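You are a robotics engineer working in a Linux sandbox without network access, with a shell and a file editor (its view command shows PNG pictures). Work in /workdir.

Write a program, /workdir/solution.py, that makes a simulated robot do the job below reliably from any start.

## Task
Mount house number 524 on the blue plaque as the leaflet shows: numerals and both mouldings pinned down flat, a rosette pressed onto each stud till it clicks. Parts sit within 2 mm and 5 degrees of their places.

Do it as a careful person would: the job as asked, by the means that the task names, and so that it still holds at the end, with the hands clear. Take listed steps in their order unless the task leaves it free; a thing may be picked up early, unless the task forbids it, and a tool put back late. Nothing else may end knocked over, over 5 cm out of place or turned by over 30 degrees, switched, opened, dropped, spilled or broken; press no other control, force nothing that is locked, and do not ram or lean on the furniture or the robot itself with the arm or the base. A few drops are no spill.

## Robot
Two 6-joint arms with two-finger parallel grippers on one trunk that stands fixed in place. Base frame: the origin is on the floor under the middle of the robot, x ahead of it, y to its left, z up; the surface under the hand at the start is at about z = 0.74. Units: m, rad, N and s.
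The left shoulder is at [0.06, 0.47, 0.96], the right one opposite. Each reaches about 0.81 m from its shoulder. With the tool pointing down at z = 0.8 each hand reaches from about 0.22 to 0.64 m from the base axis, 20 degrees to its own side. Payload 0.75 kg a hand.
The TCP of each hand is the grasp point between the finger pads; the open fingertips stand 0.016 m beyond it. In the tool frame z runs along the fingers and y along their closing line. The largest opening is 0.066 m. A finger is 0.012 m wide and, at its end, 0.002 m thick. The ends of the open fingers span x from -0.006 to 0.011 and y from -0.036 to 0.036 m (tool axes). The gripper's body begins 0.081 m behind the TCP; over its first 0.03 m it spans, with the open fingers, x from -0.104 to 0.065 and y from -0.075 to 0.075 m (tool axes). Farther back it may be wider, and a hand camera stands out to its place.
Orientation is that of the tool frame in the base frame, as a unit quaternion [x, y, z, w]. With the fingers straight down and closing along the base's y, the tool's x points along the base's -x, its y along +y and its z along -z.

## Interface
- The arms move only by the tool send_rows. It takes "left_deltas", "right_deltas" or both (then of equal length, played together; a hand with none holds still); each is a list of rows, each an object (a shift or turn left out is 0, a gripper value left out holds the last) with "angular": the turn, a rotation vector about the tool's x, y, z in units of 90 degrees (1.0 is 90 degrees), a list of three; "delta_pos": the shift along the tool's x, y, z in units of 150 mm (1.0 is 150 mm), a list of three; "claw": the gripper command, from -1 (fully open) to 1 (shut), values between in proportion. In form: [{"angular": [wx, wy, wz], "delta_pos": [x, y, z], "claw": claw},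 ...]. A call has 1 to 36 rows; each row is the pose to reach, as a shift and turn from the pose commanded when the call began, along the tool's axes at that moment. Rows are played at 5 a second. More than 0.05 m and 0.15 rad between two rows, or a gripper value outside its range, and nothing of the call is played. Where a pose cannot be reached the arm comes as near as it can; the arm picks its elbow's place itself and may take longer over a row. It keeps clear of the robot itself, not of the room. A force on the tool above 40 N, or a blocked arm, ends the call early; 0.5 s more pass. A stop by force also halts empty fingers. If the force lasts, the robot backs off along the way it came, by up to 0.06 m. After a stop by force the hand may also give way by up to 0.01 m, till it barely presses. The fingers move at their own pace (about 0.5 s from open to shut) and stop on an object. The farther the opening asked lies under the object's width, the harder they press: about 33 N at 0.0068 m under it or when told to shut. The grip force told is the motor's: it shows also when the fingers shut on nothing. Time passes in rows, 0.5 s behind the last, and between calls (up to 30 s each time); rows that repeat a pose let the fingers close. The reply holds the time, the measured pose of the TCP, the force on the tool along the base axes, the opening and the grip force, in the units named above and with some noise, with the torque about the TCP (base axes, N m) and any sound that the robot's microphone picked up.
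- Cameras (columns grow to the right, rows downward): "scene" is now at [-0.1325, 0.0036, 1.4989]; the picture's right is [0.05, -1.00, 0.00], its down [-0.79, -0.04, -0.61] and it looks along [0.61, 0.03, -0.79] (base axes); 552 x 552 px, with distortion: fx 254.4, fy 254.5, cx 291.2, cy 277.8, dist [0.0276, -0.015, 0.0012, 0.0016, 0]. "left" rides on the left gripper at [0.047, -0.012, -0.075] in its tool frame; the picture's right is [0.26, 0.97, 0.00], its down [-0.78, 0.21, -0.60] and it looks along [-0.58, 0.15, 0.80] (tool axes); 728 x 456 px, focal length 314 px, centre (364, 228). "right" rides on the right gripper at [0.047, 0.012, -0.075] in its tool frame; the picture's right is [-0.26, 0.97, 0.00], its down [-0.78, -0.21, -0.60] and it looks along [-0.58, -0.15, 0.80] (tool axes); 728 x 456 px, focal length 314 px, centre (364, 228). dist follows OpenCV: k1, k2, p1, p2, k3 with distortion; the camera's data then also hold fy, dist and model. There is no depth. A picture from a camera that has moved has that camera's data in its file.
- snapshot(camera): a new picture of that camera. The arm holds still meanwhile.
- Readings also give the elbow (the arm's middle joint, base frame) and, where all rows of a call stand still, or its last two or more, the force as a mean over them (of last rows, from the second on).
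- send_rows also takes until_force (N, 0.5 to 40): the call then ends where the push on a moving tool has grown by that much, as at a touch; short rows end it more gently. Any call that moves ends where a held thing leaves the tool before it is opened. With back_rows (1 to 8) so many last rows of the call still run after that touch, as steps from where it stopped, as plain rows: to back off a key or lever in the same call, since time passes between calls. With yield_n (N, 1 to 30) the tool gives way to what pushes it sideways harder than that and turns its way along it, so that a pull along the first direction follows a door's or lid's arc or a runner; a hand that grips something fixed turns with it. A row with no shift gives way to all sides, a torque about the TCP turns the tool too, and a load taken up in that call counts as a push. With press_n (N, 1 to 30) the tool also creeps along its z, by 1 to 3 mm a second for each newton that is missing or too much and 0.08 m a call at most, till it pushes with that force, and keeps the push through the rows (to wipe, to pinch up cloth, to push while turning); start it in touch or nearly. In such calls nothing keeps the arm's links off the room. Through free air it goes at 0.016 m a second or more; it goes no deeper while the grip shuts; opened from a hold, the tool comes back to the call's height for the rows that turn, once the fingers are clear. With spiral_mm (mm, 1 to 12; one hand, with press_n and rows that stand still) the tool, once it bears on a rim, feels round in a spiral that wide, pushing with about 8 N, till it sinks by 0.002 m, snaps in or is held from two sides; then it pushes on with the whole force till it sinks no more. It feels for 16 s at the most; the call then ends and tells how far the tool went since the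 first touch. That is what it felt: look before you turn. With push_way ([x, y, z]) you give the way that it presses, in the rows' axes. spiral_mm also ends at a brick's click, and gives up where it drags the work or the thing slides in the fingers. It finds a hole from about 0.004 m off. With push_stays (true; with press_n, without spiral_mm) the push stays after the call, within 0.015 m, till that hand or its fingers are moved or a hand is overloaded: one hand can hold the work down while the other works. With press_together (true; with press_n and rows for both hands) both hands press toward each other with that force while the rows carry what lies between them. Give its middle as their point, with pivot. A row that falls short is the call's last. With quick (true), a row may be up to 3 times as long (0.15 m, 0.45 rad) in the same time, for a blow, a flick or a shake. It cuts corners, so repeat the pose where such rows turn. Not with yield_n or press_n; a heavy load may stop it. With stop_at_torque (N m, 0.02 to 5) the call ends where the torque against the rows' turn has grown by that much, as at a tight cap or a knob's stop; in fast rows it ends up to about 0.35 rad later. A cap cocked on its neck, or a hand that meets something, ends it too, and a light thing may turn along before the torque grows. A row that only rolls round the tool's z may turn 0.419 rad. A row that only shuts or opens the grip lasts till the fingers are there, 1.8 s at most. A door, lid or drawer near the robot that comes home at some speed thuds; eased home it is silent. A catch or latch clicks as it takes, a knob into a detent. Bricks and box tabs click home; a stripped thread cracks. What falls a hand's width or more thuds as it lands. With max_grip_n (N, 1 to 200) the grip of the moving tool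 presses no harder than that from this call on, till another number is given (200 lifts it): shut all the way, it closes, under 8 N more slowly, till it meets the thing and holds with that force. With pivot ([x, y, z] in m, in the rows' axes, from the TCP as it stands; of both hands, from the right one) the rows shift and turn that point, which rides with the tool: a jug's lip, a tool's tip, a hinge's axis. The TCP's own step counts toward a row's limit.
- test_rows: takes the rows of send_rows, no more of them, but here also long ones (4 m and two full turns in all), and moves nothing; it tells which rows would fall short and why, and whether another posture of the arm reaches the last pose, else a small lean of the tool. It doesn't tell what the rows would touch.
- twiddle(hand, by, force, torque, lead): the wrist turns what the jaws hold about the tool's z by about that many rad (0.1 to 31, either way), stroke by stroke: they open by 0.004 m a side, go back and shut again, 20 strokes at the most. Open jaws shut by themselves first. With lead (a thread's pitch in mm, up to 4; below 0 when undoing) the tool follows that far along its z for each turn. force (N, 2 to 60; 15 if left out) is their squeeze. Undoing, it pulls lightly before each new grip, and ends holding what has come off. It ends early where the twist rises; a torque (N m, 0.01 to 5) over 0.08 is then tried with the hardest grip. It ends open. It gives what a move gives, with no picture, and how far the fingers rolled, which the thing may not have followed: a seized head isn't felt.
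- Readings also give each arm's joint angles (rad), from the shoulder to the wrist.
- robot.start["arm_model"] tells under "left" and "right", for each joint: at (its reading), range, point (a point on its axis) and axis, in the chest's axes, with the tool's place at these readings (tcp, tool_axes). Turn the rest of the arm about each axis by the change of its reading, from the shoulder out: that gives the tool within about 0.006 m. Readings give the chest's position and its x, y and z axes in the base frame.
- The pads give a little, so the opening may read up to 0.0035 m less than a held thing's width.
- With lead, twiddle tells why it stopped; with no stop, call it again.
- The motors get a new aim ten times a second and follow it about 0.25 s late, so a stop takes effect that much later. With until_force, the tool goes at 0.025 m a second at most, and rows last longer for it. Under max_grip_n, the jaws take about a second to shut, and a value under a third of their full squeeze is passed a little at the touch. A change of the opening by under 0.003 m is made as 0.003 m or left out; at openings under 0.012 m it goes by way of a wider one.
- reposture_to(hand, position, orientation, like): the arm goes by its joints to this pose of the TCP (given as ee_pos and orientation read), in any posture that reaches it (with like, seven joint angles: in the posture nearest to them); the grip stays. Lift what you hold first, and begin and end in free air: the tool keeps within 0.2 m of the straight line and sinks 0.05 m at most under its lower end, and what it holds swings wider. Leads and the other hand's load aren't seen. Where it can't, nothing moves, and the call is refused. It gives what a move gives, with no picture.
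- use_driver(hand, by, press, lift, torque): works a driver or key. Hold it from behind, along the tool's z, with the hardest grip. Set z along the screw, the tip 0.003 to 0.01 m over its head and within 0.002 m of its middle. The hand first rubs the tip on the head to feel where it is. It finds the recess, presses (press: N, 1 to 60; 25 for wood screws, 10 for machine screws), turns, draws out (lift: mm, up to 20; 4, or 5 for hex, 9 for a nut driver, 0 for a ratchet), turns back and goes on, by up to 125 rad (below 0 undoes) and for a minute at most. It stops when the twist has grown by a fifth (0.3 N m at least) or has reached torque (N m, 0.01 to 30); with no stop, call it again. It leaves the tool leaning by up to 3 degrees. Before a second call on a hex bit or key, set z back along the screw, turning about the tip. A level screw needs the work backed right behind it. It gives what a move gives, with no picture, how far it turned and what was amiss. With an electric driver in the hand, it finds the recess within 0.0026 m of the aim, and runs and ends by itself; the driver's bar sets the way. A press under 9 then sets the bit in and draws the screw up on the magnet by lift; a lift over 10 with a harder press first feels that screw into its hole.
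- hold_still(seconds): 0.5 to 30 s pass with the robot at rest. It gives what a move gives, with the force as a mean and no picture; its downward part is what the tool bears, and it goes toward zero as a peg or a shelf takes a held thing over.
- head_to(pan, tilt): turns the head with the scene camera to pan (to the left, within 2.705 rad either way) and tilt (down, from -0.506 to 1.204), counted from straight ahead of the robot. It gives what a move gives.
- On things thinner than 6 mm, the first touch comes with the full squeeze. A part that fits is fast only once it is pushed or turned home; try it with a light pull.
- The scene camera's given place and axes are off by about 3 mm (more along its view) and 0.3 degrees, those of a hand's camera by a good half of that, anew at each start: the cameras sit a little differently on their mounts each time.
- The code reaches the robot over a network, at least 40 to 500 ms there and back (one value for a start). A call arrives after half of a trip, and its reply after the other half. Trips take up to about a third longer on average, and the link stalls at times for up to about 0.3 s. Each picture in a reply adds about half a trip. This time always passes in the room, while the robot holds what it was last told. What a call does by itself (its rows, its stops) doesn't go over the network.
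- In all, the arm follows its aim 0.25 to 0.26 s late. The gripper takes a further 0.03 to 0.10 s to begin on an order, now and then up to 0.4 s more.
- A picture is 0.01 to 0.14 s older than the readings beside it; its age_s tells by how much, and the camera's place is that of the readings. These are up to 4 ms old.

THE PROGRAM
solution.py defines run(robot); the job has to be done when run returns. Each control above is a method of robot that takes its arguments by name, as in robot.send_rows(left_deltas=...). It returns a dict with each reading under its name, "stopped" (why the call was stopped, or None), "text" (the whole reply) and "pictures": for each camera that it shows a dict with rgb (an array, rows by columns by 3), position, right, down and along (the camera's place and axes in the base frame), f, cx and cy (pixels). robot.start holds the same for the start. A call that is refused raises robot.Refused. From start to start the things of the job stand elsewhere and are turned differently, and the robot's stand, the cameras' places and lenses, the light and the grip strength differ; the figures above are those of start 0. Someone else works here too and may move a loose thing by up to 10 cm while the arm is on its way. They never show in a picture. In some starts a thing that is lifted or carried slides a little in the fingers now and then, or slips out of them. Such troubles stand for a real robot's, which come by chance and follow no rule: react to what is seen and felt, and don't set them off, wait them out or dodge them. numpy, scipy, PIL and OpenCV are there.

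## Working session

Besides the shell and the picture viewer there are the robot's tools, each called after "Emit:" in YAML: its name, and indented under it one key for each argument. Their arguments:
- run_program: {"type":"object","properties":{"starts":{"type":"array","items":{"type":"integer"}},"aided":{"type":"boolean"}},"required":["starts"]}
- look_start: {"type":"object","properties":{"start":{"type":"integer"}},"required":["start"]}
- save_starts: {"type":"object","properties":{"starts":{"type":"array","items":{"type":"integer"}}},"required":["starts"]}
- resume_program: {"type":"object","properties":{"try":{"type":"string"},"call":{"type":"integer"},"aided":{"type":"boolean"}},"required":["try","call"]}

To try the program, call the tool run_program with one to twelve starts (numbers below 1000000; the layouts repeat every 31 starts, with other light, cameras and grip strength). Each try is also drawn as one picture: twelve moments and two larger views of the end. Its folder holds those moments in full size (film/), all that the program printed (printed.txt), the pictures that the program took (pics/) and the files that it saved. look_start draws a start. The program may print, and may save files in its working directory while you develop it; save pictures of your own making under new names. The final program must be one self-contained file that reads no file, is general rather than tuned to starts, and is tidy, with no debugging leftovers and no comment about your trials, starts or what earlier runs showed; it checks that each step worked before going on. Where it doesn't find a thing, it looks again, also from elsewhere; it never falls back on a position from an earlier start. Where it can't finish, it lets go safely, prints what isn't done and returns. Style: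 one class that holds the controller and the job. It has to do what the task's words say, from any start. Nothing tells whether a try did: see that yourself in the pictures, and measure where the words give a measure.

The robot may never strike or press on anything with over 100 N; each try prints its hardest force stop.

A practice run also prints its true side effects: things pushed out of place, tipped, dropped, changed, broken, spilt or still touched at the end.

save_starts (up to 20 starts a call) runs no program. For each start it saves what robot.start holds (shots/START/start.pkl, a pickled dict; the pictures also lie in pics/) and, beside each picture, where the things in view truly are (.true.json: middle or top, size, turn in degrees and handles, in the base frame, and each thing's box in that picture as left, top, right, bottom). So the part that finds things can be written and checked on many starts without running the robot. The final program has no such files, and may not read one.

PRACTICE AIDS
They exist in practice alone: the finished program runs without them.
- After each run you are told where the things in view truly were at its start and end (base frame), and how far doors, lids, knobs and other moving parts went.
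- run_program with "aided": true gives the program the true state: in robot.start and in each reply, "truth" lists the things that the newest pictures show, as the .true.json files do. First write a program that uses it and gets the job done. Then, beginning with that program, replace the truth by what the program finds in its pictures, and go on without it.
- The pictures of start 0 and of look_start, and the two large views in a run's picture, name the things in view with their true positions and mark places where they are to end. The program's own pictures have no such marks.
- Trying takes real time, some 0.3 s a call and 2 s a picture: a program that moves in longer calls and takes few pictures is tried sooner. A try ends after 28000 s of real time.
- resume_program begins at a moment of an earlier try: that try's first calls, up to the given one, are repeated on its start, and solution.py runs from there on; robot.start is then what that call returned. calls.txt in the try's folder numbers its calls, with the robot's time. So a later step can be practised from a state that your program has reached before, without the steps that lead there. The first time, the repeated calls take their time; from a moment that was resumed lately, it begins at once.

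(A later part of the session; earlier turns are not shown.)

```bash
cd /workdir; cat src/a_head.py src/b_arm.py
```

```text
"""Mounts house number 524 on the blue plaque: three numerals, two mouldings, four rosettes.

The arms read their own pose only roughly, so every reach ends on what the hand's camera sees. The plaque, whose
shape is known, also serves to learn each arm's errors. Where a place on it is out of easy reach, the plaque is first
drawn nearer by one of its studs.
"""
from types import SimpleNamespace

import cv2
import numpy as np
from scipy import fft, ndimage
from scipy.spatial.transform import Rotation

MM = 1e-3
DEG = np.pi / 180


def pose(position=(0, 0, 0), turn=(0, 0, 0)):
    """Rigid pose from a position and a rotation vector or matrix."""
    out = np.eye(4)
    turn = np.array(turn, float)
    out[:3, :3] = turn if turn.ndim == 2 else cv2.Rodrigues(turn)[0]
    out[:3, 3] = position
    return out


def flat(x, y, z, yaw):
    """Level pose, or an array of them."""
    x, y, z, yaw = np.broadcast_arrays(x, y, z, yaw)
    out = np.tile(np.eye(4), x.shape + (1, 1))
    out[..., 0, 0] = out[..., 1, 1] = np.cos(yaw)
    out[..., 1, 0], out[..., 0, 1] = np.sin(yaw), -np.sin(yaw)
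    out[..., :3, 3] = np.stack([x, y, z], -1)
    return out


def inverse(frame):
    return np.linalg.inv(frame)


def twist(frame):
    """Position and rotation vector of a pose, as six numbers."""
    return np.r_[frame[:3, 3], Rotation.from_matrix(frame[:3, :3]).as_rotvec()]


def adjoint(frame):
    """Turns a small motion given in a frame into the same motion given in its parent."""
    out = np.zeros((6, 6))
    out[:3, :3] = out[3:, 3:] = frame[:3, :3]
    out[:3, 3:] = np.cross(frame[:3, 3], frame[:3, :3].T).T
    return out


def doubt(millimetres, degrees, frame=np.eye(4)):
    """Covariance of a pose whose shifts and turns are unsure by so much along the axes of a frame."""
    sizes = np.r_[np.ones(3) * millimetres * MM, np.ones(3) * degrees * DEG]
    return adjoint(frame) @ np.diag(sizes ** 2) @ adjoint(frame).T


def nudged(frame, step):
    return frame @ pose(step[:3], step[3:])


def raised(frame, height):
    return pose((0, 0, height)) @ frame


def heading(frame):
    return np.arctan2(frame[..., 1, 0], frame[..., 0, 0])


def carry(frame, points):
    """Points given in a frame, or in each of an array of frames, as its parent sees them."""
    if np.ndim(points) == 1:
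        return frame[..., :3, :3] @ points + frame[..., :3, 3]
    return points @ np.swapaxes(frame[..., :3, :3], -1, -2) + frame[..., None, :3, 3]


def unit(vectors):
    return vectors / np.maximum(np.linalg.norm(vectors, axis=-1, keepdims=True), 1e-12)


def at_height(points, z):
    return np.c_[points, np.full(len(points), z)]


def wrap(angle):
    return (angle + np.pi) % (2 * np.pi) - np.pi


def circle(radius):
    angles = np.arange(0, 360, 15) * DEG
    return radius * np.c_[np.cos(angles), np.sin(angles)]


def rectangle(half_length, half_width):
    return np.array([(-1, -1), (1, -1), (1, 1), (-1, 1)]) * (half_length, half_width)


def lathed(*profile):
    """Points on a round body with the given radii and heights in millimetres."""
    return np.vstack([at_height(circle(radius), z) for radius, z in profile]) * MM


def whiteness(rgb):
    return np.log(rgb.min(-1) + 12)


def darkness(rgb):
    return -np.log(rgb.max(-1) + 12)


def goldness(rgb):
    return np.log((rgb[..., 0] + 12) / (rgb[..., 2] + 12))


def blueness(rgb):
    return -goldness(rgb)


def deep_blue(rgb):
    """Blueness that is blind to the other colours and closes over mounted parts."""
    return ndimage.grey_closing(np.clip(blueness(rgb), 0, 0.45), 7)


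def lustre(rgb):
    """Goldness that is the same for all shades of the metal and does not fade in a highlight."""
    return np.minimum(goldness(rgb) + 0.6 * np.clip((rgb[..., 0] - 238) / 15, 0, 1), 0.95)


def deep_gold(rgb):
    """Goldness that is blind to wood against the table."""
    return np.clip(goldness(rgb), 0.6, 1.1)


def steeliness(rgb):
    """How much the greys along lines stand out from the colour at each line's outer end."""
    return np.linalg.norm(np.log((rgb + 12) / (rgb[:, -1:] + 12)), axis=-1) * np.clip(2.5 - 10 * np.abs(goldness(rgb)), 0, 1)


def shape(cue, outline=None, thick=0.0, solid=None, lines=None, spacing=1.5 * MM, blur=1.0, border=5 * MM, colour=None):
    """A thing as the cameras see it: an outline with a thickness, a convex solid or some straight edges.

    The cue falls across its edges; it is searched for by its colour.
    """
    return SimpleNamespace(cue=cue, colour=colour or cue, outline=outline, thick=thick, solid=solid, lines=lines,
                           spacing=spacing, blur=blur, border=border)


# The robot. Points of the hand are in the tool's frame.
JOINTS = [0, 1, 3, 4, 5, 6]
STIFFNESS = np.array([45, 160, 170, 115, 115, 115])
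PLAY = np.array([1.0, 15.3, 7.0, 1.5, 3.8, 2.2]) * 1e-3
SLIGHT = np.array([0.4, 0.6, 0.8, 2.0, 1.5, 2.0]) * 1e-3
TOUCH = 12.0
FULL_OPEN = 0.066
TIP = np.array([2.3, 0, 16.5]) * MM
WRIST = np.array([0, 0, -0.2])
PALM = at_height(rectangle(0.085, 0.075) - (0.02, 0), -0.081)
BLADE = np.array([(7.5, 0.5, 17.5), (8, 2.5, 17.5), (-2.2, 0.5, 17.6), (-2.2, 2, 17.6), (-30, 8, -60), (-30, 27, -60),
                  (13.8, 17.2, -14), (16, 27, -40), (19, 6, -38), (18, 8, -60)]) * MM
BLADE_EDGES = np.array([[(12.72, 14.36, -8), (8.25, 2.83, 16)], [(6, 0.49, 17.47), (-1.49, 0.49, 17.61)],
                        [(-4.07, 0.98, 12), (-17.32, 4.6, -25)]]) * MM
KNUCKLE = np.array([(x, y, z) for x, z in ((14, -37), (21, -39), (25.5, -44), (25, -51), (19, -58), (15, -66), (0, -66))
                    for y in (2.2 - 0.1 * z, 27)]) * MM
FINGER_BALLS = np.array([(2.5, 2, 14, 5.5), (1.5, 4, 6, 7.5), (0.5, 7, -4, 9.5), (-0.5, 10, -16, 14), (-2, 14, -32, 19), (-5, 17, -55, 25)]) * MM
PALM_BALLS = np.array([(x, y, -115, 50) for x in (-65, -20, 25) for y in (-35, 35)] + [(47, 0, -80, 35), (0, 0, -190, 60)]) * MM
STAND_OFF = 0.07
FINGERS_DOWN = pose(turn=np.diag([-1.0, 1, -1]))


def pointing(point, yaw, lean=0.0):
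    """Tool pose with the fingertips at a point, closing across the yaw and leaning along it."""
    return flat(*point, yaw) @ pose(turn=(0, -lean, 0)) @ FINGERS_DOWN @ pose(-TIP)


# The table, and the plaque in its own frame: x to the right along its face, y up towards the hanger.
TABLE = 0.74
TABLE_FREE = (0.2, 0.73)
TRAY_FLOOR = TABLE + 4 * MM
CRUISE = TABLE + 0.07
FACE = TABLE + 18.9 * MM
BOARD = np.array([(s * (189.6 - 25.9 * (i % 2)), s * 21.8 * (i - 3)) for s in (1, -1) for i in range(7)]) * MM
HANGER = np.array([0, 77, -17]) * MM
RIM = at_height(np.vstack([BOARD, [(0, 0.09)], [(x, y) for x in np.linspace(-0.16, 0.16, 11) for y in (-0.066, 0.066)]]), 0)
RINGS = at_height(np.array([(-100, 51), (100, 51), (-100, -51), (100, -51), (-66, 29.85), (-66, -26),
                            (4, 29.7), (4, -26), (70.6, 29.85), (76.1, -26)]), 0.4) * MM
STUDS = at_height(rectangle(140, 46), 0) * MM
STUD_WIDTH = 8.4 * MM
DRAG_RADIUS = 0.175
PLAQUE = shape(blueness, BOARD, 18.4 * MM, spacing=4 * MM, blur=2.0, border=20 * MM, colour=deep_blue)
STUD = shape(goldness, solid=lathed((3.15, 5.5), (4.4, 3.3)), blur=2.0)
TRAYS = {"left": shape(goldness, rectangle(0.115, 0.12), border=25 * MM),
         "right": shape(goldness, rectangle(0.115, 0.14), border=25 * MM)}


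# The parts. Each has its origin in the middle of its top. Their sides mirror what is round them, so a part may
# show with or without them: that is its other shape. Marks on its underside tell how a fallen part lies.
THICK = 10 * MM
LEANS = np.array([-24, -16, -8, 0, 8, 16, 24, 32, 40]) * DEG


def grips(width, middle, depth, yaws, side=(0, 0, 0), leans=LEANS):
    """Tool poses in a part's frame, each with the part's width, that close on it from one side.

    The fingertips go so deep beyond a middle; leaning ones do so with their lower corner.
    """
    slants = [pointing(np.array([2 * np.sin(lean), 0, 4.8 * abs(np.sin(lean)) - depth]) * MM, 0, lean) for lean in leans]
    return [(flat(*np.multiply(middle, MM), yaw * DEG) @ pose(turn=np.multiply(side, DEG)) @ slant, width * MM)
            for yaw in yaws for slant in slants]


def make_part(usual_grips, other_grips, **traits):
    tools, widths = (np.array(column) for column in zip(*usual_grips, *other_grips))
    return SimpleNamespace(grips=tools, widths=widths, usual=np.arange(len(tools)) < len(usual_grips),
                           from_above=tools[:, 2, 2] < -0.7, **traits)


def numeral(waists, pins, corners):
    """A numeral from the widths and middles of two places to grip it, its pins and its outline."""
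    outline = np.reshape(corners, (-1, 2)) * MM
    across = [grips(width, (x, y, -5), 3.2, (-90, 90), (0, side, 0)) for side in (0, 180) for width, x, y in waists]
    by_faces = [grips(9.6, (0, waists[0][2], -5), -13, (-90, 90), (side, 0, 0)) for side in (-90, 90)]
    return make_part(
        across[0], sum(across[1:] + by_faces, []), hand="left", margins=(20 * MM, 20 * MM),
        shape=shape(whiteness, outline), other_shape=shape(whiteness, outline, THICK), marks=[],
        body=np.vstack([at_height(outline, z) for z in (0, -THICK)]), pins=at_height(np.array(pins), -20) * MM,
        turns=np.zeros(1), rest=TABLE + 24.5 * MM, attitudes=[(0, 0, 0)],
        loose=((3, 1.5, 3), (1.5, 5, 2.5)), rocking=(3, 2, 1), entry=10 * MM, snaps=False)


FIVE = numeral([(46, 0, -12), (38.5, 0, 26)], [(4, 29.85), (4, -26)], [
    (-21.2, -3.4), (-8.5, -5.6), (-6.4, -2.7), (-3.7, -1), (0.8, -0.6), (4.2, -2), (6.5, -4.9), (7.7, -9.1),
    (7.4, -13.7), (5.9, -17.3), (3.2, -19.7), (-0.3, -20.6), (-4.1, -20), (-6.9, -18.2), (-8.8, -15.1), (-9.5, -11.2),
    (-23.7, -11.2), (-22.8, -18.7), (-19.8, -25.3), (-14.4, -30.5), (-7.4, -33.3), (1.4, -34.1), (8.2, -33.2),
    (14.7, -30), (19.7, -24.7), (22.7, -18.4), (23.7, -11.2), (23, -3.4), (20.6, 2.9), (16.3, 8.1), (10.7, 11.1),
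    (4.7, 12), (-0.5, 11.4), (-4.8, 9.6), (-7.4, 7.6), (-6.7, 17.4), (19.5, 17.5), (19.5, 34), (-18.8, 34.1)])
TWO = numeral([(46, 0, 12), (46, 0, -26)], [(4, 29.7), (4, -26)], [
    (23.6, -34.2), (23.6, -17.6), (-1.2, -17.6), (4, -13.4), (9.8, -8.7), (15.9, -3.1), (19.6, 1.7), (22.2, 7.1),
    (23.1, 13.7), (22.3, 20.3), (19.3, 26.5), (14.2, 31), (7.9, 33.5), (1.2, 34.2), (-6.2, 33.6), (-12.8, 31.3),
    (-18, 27.4), (-21.7, 21.6), (-23.3, 15.3), (-23.4, 9.1), (-8.5, 9.2), (-8.4, 13.5), (-7, 17), (-4.6, 19.4),
    (-0.9, 20.3), (2.9, 19.7), (5.3, 17.6), (6.7, 14.3), (5.9, 10.1), (3.3, 6.5), (-2.3, 0.8), (-9.6, -6), (-16.6, -13),
    (-20.4, -18), (-22.6, -22.4), (-23.5, -27.1), (-23.6, -34.2)])
FOUR = numeral([(46, 0, -12.8), (30, 0.9, 21)], [(0.6, 29.85), (6.1, -26)], [
    (-11.7, 23.7), (-15.1, 13.5), (-19, 3.5), (-23.6, -5.9), (-23.5, -20.4), (1.8, -20.4), (1.8, -34.1), (16.3, -34.1),
    (16.3, -20.5), (23.6, -20.4), (23.5, -6.1), (16.3, -6), (16.3, 27.6), (9.8, 27.6), (8.1, 22), (5.2, 14.8),
    (1.8, 7.7), (1.7, -5.9), (-12.9, -6), (-6.3, 4), (-1.4, 13), (2.3, 21.2), (4.7, 27.9), (6.1, 34.1), (-9, 34)])
BAR = np.array([(x, side * y, z) for x in np.linspace(-115, 115, 11) for side in (1, -1)
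                for y, z in ((4.3, 0), (5.35, -0.45), (5.8, -1.5), (5.8, -10))]) * MM
MOULDING = make_part(
    grips(11.2, (0, 0, -5), 3.2, (0, 180)),
    sum((grips(9.6 if side % 180 else 11.2, (x, 0, -5), 3.2, (0, 180), (side, 0, 0))
         for side in (0, 90, 180, 270) for x in (-40, 0, 40) if side or x), []),
    hand="right", margins=(25 * MM, 9 * MM),
    shape=shape(lustre, rectangle(0.115, 0.006), solid=BAR, blur=2.0, border=8 * MM, colour=deep_gold),
    other_shape=shape(lustre, solid=BAR[BAR[:, 2] > -2 * MM], blur=2.0),
    marks=[shape(steeliness, solid=lathed((2, -10), (2, -20)) + (x, 0, 0), spacing=1 * MM) for x in (-0.1, 0.1)],
    body=BAR, pins=np.array([(-100, 0, -20), (100, 0, -20)]) * MM, turns=np.array([0, np.pi]), rest=TABLE + 24.5 * MM,
    attitudes=[(roll, 0, 0) for roll in (0, 90, 180, 270)],
    loose=((0.6, 0.5, 1), (0.3, 2, 0.4)), rocking=(0.3, 2, 1), entry=10 * MM, snaps=False)
CAP = lathed((9.9, -12), (9.9, -3.4), (8, -1.06), (4, -0.4), (0.1, 0))
ROSETTE = make_part(
    grips(19, (0, 0, -7), 4, range(0, 360, 30), leans=LEANS[3:]),
    sum((grips(19, (0, 0, -7), 4, range(0, 360, 30), (0, side, 0), LEANS[3:]) for side in (90, 180, 270)), []),
    hand="right", margins=(25 * MM, 15 * MM),
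    shape=shape(goldness, circle(0.0105), solid=CAP, spacing=1 * MM, blur=1.5, colour=deep_gold), other_shape=None,
    marks=[shape(darkness, solid=lathed((4.9, -12)), spacing=1 * MM)],
    body=CAP, pins=np.array([(0, 0, -12)]) * MM, turns=np.arange(0, 360, 30) * DEG, rest=TABLE + 16 * MM,
    attitudes=[(0, 0, 0), (180, 0, 0)] + list(at_height(circle(90)[::2], 0)),
    loose=((2, 0.7, 2), (0.5, 3, 0.5)), rocking=(0.5, 0.5, 1), entry=5.5 * MM, snaps=True)

# The leaflet's steps, in its order: name, part, and its place on the plaque in millimetres.
STEPS = [("numeral 5", FIVE, (-70, 0, 10.9)), ("numeral 2", TWO, (0, 0, 10.9)), ("numeral 4", FOUR, (70, 0, 10.9)),
         ("upper moulding", MOULDING, (0, 51, 10.9)), ("lower moulding", MOULDING, (0, -51, 10.9)),
         ("upper left rosette", ROSETTE, (-140, 46, 12)), ("upper right rosette", ROSETTE, (140, 46, 12)),
         ("lower left rosette", ROSETTE, (-140, -46, 12)), ("lower right rosette", ROSETTE, (140, -46, 12))]
FEELERS = np.array([(0, 0), (0, 0), (0, 0), (1.5, 0), (-1.5, 0), (0, 1.5), (0, -1.5), (3, 0), (-3, 0)]) * MM


class Mounter:
    """The controller and the job. A check that fails raises RuntimeError, and the step is begun anew."""

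    def __init__(self, robot):
        self.robot = robot
        self.troubles = (RuntimeError, ValueError, cv2.error, robot.Refused)
        self.now = robot.start
        self.arms = {hand: self.describe_arm(hand) for hand in ("left", "right")}
        # Ten error terms for each arm, then the plaque's x, y and yaw, with their covariance.
        self.state = np.zeros(23)
        self.spread = np.diag(np.r_[[0.05] * 6, [0.03] * 4, [0.05] * 6, [0.03] * 4, 1, 1, 1] ** 2)
        self.steps = [SimpleNamespace(name=name, part=part, seat=pose(np.array(place) * MM), arm=self.arms[part.hand],
                                      done=False, found=None, last_seen=None, fallen=False, setbacks=0)
                      for name, part, place in STEPS]
        self.trays = {}
        self.missed_grips = []
        self.snapped = False

    # ------------------------------------------------------------------ kinematics

    def describe_arm(self, hand):
        model, chest, picture = self.now["arm_model"][hand], np.array(self.now["chest position"]), self.now["pictures"][hand]
        arm = SimpleNamespace(
            hand=hand, at=np.array(model["at"])[JOINTS], limits=np.array(model["range"])[JOINTS],
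            points=np.array(model["point"])[JOINTS] + chest, axes=unit(np.array(model["axis"])[JOINTS]),
            home=pose(model["tcp"] + chest, Rotation.from_matrix(np.array(model["tool_axes"]).T).as_matrix()),
            slot=slice(0, 10) if hand == "left" else slice(10, 20), play=PLAY.copy(), bias=np.zeros(6),
            first_picture=picture, load=None, parked=False, aloft=False, in_step=False, calibrated=False)
        arm.shoulder = arm.points[1]
        arm.command = arm.at.copy()
        arm.mount = arm.told_mount = inverse(self.read_tool(arm)) @ self.told_camera(picture)
        return arm

    def partner(self, arm):
        return self.arms["right" if arm.hand == "left" else "left"]

    @staticmethod
    def forward(arm, q):
        """Tool pose and Jacobian for joint angles."""
        frame, axes, points = np.eye(4), np.empty((6, 3)), np.empty((6, 3))
        for i in range(6):
            axes[i], points[i] = frame[:3, :3] @ arm.axes[i], carry(frame, arm.points[i])
            joint = pose(turn=arm.axes[i] * (q[i] - arm.at[i]))
            joint[:3, 3] = arm.points[i] - joint[:3, :3] @ arm.points[i]
            frame = frame @ joint
        frame = frame @ arm.home
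        return frame, np.vstack([np.cross(axes, frame[:3, 3] - points).T, axes.T])

    @staticmethod
    def pose_error(goal, frame):
        return np.r_[goal[:3, 3] - frame[:3, 3], twist(goal @ inverse(frame))[3:]]

    @staticmethod
    def rough_joints(arm, tools):
        """Joint angles for tool poses in closed form, with the elbow up and the wrist bent forwards."""
        wrist = carry(tools, WRIST) - arm.shoulder
        reach, azimuth = np.linalg.norm(wrist, axis=-1), np.arctan2(wrist[..., 1], wrist[..., 0])
        rise, fold = np.arcsin(wrist[..., 2] / reach), np.arccos(np.minimum(reach / 0.606, 1))
        dip = Rotation.from_rotvec(np.outer(fold - rise, (0, 1, 0))).as_matrix().reshape(*np.shape(rise), 3, 3)
        turn = np.swapaxes(flat(0, 0, 0, azimuth)[..., :3, :3] @ dip, -1, -2) @ tools[..., :3, :3]
        side = np.sign(arm.axes[0, 2])
        return np.stack([side * azimuth, 1.373 - rise - fold, 2 * fold + 0.198, side * np.arctan2(turn[..., 1, 2], -turn[..., 2, 2]),
                         np.arccos(np.clip(turn[..., 0, 2], -1, 1)), side * np.arctan2(turn[..., 0, 1], -turn[..., 0, 0])], -1)

    def solve(self, arm, goal, q):
        """Joint angles near q that put the tool at the goal, or None."""
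        q = np.array(q, float)
        for _ in range(40):
            frame, jacobian = self.forward(arm, q)
            error = self.pose_error(goal, frame)
            if np.abs(error).max() < 1e-6:
                return q
            step = np.linalg.solve(jacobian.T @ jacobian + 1e-6 * np.eye(6), jacobian.T @ error)
            q += step * min(1, 0.4 / np.abs(step).max())
        return None

    def bend(self, arm, q, state=None):
        """How far the true joint angles lie from the ones that are read: offsets, and sag under gravity."""
        terms = (self.state if state is None else state)[arm.slot]
        frame, jacobian = self.forward(arm, q)
        lever = jacobian[2] - 0.12 * np.cross(jacobian[3:].T, frame[:3, 2])[:, 2]
        return terms[:6] + np.r_[0, terms[6:], 0] * lever

    def true_tool(self, arm, q=None, state=None):
        q = self.joints(arm) if q is None else q
        return self.forward(arm, q + self.bend(arm, q, state))[0]

    def read_tool(self, arm):
        turn = Rotation.from_quat(self.now[arm.hand + "_orientation"]).as_matrix()
        return pose(self.now[arm.hand + "_ee_pos"], turn)

    def joints(self, arm):
        """The joint readings, sharpened by the finer reading of the tool's place."""
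        q = np.array(self.now[arm.hand + "_joint angles"])[JOINTS]
        frame, jacobian = self.forward(arm, q)
        weighted = jacobian.T / np.r_[[1e-4] * 3, [8e-4] * 3] ** 2
        miss = self.pose_error(self.read_tool(arm), frame)
        return q + np.linalg.solve(weighted @ jacobian + np.eye(6) / 6e-4 ** 2, weighted @ miss)

    def gap(self, arm):
        return self.now[arm.hand + "_finger_gap"]

    def push(self, arm):
        return self.now[arm.hand + "_contact_force"][2]

    @staticmethod
    def distance(arm, frames):
        """How far from an arm's shoulder poses lie over the table."""
        return np.linalg.norm(frames[..., :2, 3] - arm.shoulder[:2], axis=-1)

    def posture(self, arm, goal, near=None):
        """Joint readings at which the tool is truly at the goal, or None if that is out of reach."""
        if not 0.2 < np.linalg.norm(carry(goal, WRIST) - arm.shoulder) < 0.602:
            return None
        q = self.solve(arm, goal, self.rough_joints(arm, goal) if near is None else near + self.bend(arm, near))
        if q is None:
            return None
        q -= self.bend(arm, q - self.bend(arm, q))
        if near is None:
            q[5] = wrap(q[5])
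        inside = np.all(q > arm.limits[:, 0] + 0.03) and np.all(q < arm.limits[:, 1] - 0.03)
        return q if inside and q[2] > 0.15 else None

    @staticmethod
    def strain(arm, tools):
        """How awkward tool poses are for an arm: near 0 is easy, infinite is not to be tried."""
        wrist = carry(tools, WRIST) - arm.shoulder
        reach, ahead = np.linalg.norm(wrist, axis=-1), wrist[..., 0] + arm.shoulder[0]
        roll = np.abs(wrap(np.arctan2(wrist[..., 1], wrist[..., 0]) - heading(tools) + np.pi))
        lean = np.arccos(np.clip(-tools[..., 2, 2], -1, 1))
        palm = carry(tools, PALM)
        excess = ((reach - 0.55) / 0.035, (0.43 - reach) / 0.06, (0.26 - ahead) / 0.04, lean / 0.35, roll / 5,
                  (palm[..., 0].max(-1) - TABLE_FREE[1]) / 0.02)
        allowed = ((reach < 0.587) & (ahead > 0.2) & (roll < 2.75) & (tools[..., 0, 3] > TABLE_FREE[0] + 0.03)
                   & (palm[..., 2].min(-1) > TABLE + 0.035))
        return np.where(allowed, sum(np.maximum(each, 0) ** 2 for each in excess), np.inf)

    def strain_aloft(self, arm, tools):
        """The same for poses in free air, in which the tool may point any way."""
        wrist, (forearm_roll, bend, roll) = carry(tools, WRIST), np.abs(np.moveaxis(self.rough_joints(arm, tools)[..., 3:], -1, 0))
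        reach = np.linalg.norm(wrist - arm.shoulder, axis=-1)
        excess = ((reach - 0.52) / 0.03, (0.42 - reach) / 0.06, (0.28 - wrist[..., 0]) / 0.04,
                  (0.9 - bend) / 0.25, (bend - 1.6) / 0.25, forearm_roll / 1.3, roll / 2.5)
        allowed = ((reach < 0.57) & (wrist[..., 0] > 0.23) & (wrist[..., 1] * np.sign(arm.shoulder[1]) > 0.02) & (forearm_roll < 2.4)
                   & (roll < 2.7) & (carry(tools, PALM_BALLS[:, :3])[..., 2].min(-1) > TABLE + 0.12))
        return np.where(allowed, sum(np.maximum(each, 0) ** 2 for each in excess), np.inf)

    # ------------------------------------------------------------------ motion

    def droop(self, arm, q):
        """The middle of the band in which friction holds each joint, as reading less command."""
        return arm.bias - np.array([0, 0.041, 0.029, 0, 0, 0]) * self.forward(arm, q)[1][2]

    def rows_needed(self, arm, start, end):
        step = self.pose_error(self.forward(arm, end)[0], self.forward(arm, start)[0])
        return 1 + int(max(np.linalg.norm(step[:3]) / 0.04, np.linalg.norm(step[3:]) / 0.13))

    def send(self, arm, commands, opening=None):
        """Plays joint commands as rows, with more rows put in where a step is too long for one."""
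        arm.parked = False
        legs = zip([arm.command, *commands[:-1]], commands)
        commands = [q for start, end in legs for q in np.linspace(start, end, self.rows_needed(arm, start, end) + 1)[1:]]
        for first in range(0, len(commands), 26):
            origin, rows = inverse(self.forward(arm, arm.command)[0]), []
            for q in commands[first:first + 26]:
                step = twist(origin @ self.forward(arm, q)[0])
                rows.append({"delta_pos": (step[:3] / 0.15).tolist(), "angular": (step[3:] / (np.pi / 2)).tolist()})
                if opening is not None:
                    rows[-1]["claw"] = float(np.clip(1 - 2 * opening / FULL_OPEN, -1, 1))
            self.now = self.robot.send_rows(**{arm.hand + "_deltas": rows})
            arm.command = np.array(q)
            self.snapped |= any(line.startswith("heard") and "snap" in line for line in self.now["text"].splitlines())
            if self.now["stopped"] or "out of reach" in self.now["text"]:
                arm.command, arm.in_step = self.joints(arm), False
                raise RuntimeError(self.now["stopped"] or "a row was out of reach")

    def get_in_step(self, arm):
        """Gives the arm an absolute command, from which its rows can count again."""
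        q = self.joints(arm)
        arm.command, arm.in_step = q - self.droop(arm, q), True
        frame = self.forward(arm, arm.command)[0]
        self.now = self.robot.reposture_to(
            hand=arm.hand, position=frame[:3, 3].tolist(), orientation=Rotation.from_matrix(frame[:3, :3]).as_quat().tolist(),
            like=list(self.now[arm.hand + "_joint angles"]))

    def follow(self, arm, path, ease=False, learn=False, opening=None, force=0.0):
        """Leads the joints along a path, each command ahead by the joint's play, and learns that play from where they stop.

        With a force, the soft joints are also strained so that the tool bears straight down.
        """
        start = last = self.joints(arm)
        way, commands = np.zeros(6), []
        if ease:
            way = np.sign(path[-1] - start) * (np.abs(path[-1] - start) > SLIGHT)
            commands.append((arm.command + start - self.droop(arm, start) + way * arm.play) / 2)
        for q in path:
            going = np.abs(q - last) > SLIGHT
            way, last = np.where(going, np.sign(q - last), way), np.where(going, q, last)
            commands.append(q - self.droop(arm, q) + way * arm.play)
        strain = force * self.forward(arm, start)[1][2] / STIFFNESS
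        if force:
            commands.insert(0, (arm.command + commands[0] + strain) / 2)
        self.send(arm, np.array(commands + commands[-1:]) - strain, opening)
        if learn:
            miss = np.clip(path[-1] - self.joints(arm), -0.008, 0.008) * np.abs(way)
            arm.bias -= 0.15 * miss
            arm.play = np.maximum(arm.play + 0.06 * way * miss, 0)

    def route(self, arm, q, goal, stride):
        """Joint angles that take the wrist straight to a goal and turn the tool about the upright, so that a load stays level."""
        end = self.posture(arm, goal)
        if end is None:
            raise RuntimeError("out of reach")
        start = self.true_tool(arm, q)
        by_joints = np.sign(arm.axes[0, 2]) * ((end - q)[0] - (end - q)[5])
        swing = by_joints + wrap(heading(goal) - heading(start) - by_joints)
        rest = twist(inverse(start) @ flat(0, 0, 0, -swing) @ goal)[3:]
        wrist = carry(start, WRIST)
        shift = carry(goal, WRIST) - wrist
        length = max(np.linalg.norm(shift), np.linalg.norm(goal[:3, 3] - start[:3, 3]))
        count = int(np.ceil(max(length / stride, np.hypot(swing, np.linalg.norm(rest)) / 0.1, 1)))
        path = []
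        for share in np.arange(1, count + 1) / count:
            frame = flat(0, 0, 0, share * swing) @ start @ pose(turn=share * rest)
            frame[:3, 3] += wrist + share * shift - carry(frame, WRIST)
            frame[2, 3] = start[2, 3] + share * (goal[2, 3] - start[2, 3])
            path.append(self.posture(arm, frame, path[-1] if path else q))
            if path[-1] is None:
                count = int(np.ceil(max(np.abs(end - q).sum() / 0.08, count)))
                return list(np.linspace(q, end, count + 1)[1:])
        return path

    def move(self, arm, *goals, stride=0.025, **manner):
        """Takes the tool through true poses."""
        path = [self.joints(arm)]
        for goal in goals:
            path += self.route(arm, path[-1], goal, stride)
        self.follow(arm, path[1:], **manner)

    def creep(self, arm, goal, learn=True):
        """A short, slow move, which the sticky joints follow best."""
        self.move(arm, goal, stride=2.5 * MM, ease=True, learn=learn)

    def sink_to(self, arm, goal):
        """Where friction has stopped the tool above a pose, asks the joints for more than is missing."""
        if self.true_tool(arm)[2, 3] > goal[2, 3] + 1.5 * MM and self.push(arm) < TOUCH:
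            q = self.joints(arm)
            self.follow(arm, [q + 1.6 * (self.route(arm, q, goal, 1.0)[-1] - q)], ease=True)

    def relax(self, arm):
        """Takes the tension out of the arm where it stands."""
        self.follow(arm, [self.joints(arm)])

    def set_fingers(self, arm, opening):
        self.send(arm, [arm.command] * 4, opening)

    def tip_height(self, tool):
        return carry(tool, TIP)[2]

    def glide(self, arm, goal, stride=0.06, **manner):
        """Takes the tool to a true pose in free air, with each joint going its shortest way in steps of so many radians."""
        start, end = self.joints(arm), self.posture(arm, goal)
        if end is None:
            raise RuntimeError("out of reach")
        self.follow(arm, list(np.linspace(start, end, 2 + int(np.abs(end - start).max() / stride))[1:]), **manner)

    def rise(self, arm):
        """Lifts the hand straight up to cruising height, slowly at first. From beside the other hand, it backs away instead."""
        here = self.true_tool(arm)
        missing = CRUISE - self.tip_height(here)
        if arm.aloft:
            if np.linalg.norm((here - self.true_tool(self.partner(arm)))[:3, 3]) < 0.14:
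                self.glide(arm, here @ pose((0, 0, -STAND_OFF)), 0.02, ease=True)
            self.glide(arm, self.parking(arm))
            arm.aloft = False
        elif missing > 0.012:
            start = self.joints(arm)
            try:
                path = self.route(arm, start, raised(here, min(missing, 0.018)), 0.004)
                path += self.route(arm, path[-1], raised(here, missing), 0.015)
            except RuntimeError:
                path = list(np.linspace(start, start - [0, missing / 0.5, 0, 0, 0, 0], 8)[1:])
            self.follow(arm, path, ease=True)
        q = self.joints(arm)
        if not arm.in_step or np.any(np.abs(q - arm.command - self.droop(arm, q)) > arm.play + 0.025):
            self.get_in_step(arm)

    def travel(self, arm, goal):
        """Goes to a pose at cruising height or above, with the other arm out of the way."""
        self.park(self.partner(arm))
        self.fly(arm, goal)

    def fly(self, arm, goal):
        self.rise(arm)
        above = raised(goal, max(CRUISE - self.tip_height(goal), 0))
        self.move(arm, above, opening=None if arm.load else FULL_OPEN)
        if above[2, 3] > goal[2, 3] + 2 * MM:
            self.move(arm, goal, stride=0.006, ease=True, learn=True)

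    @staticmethod
    def parking(arm):
        return pointing((0.38, 1.15 * arm.shoulder[1], TABLE + (0.11 if arm.load else 0.17)), 0)

    def park(self, arm):
        if not arm.parked:
            self.fly(arm, self.parking(arm))
            arm.parked = True
```

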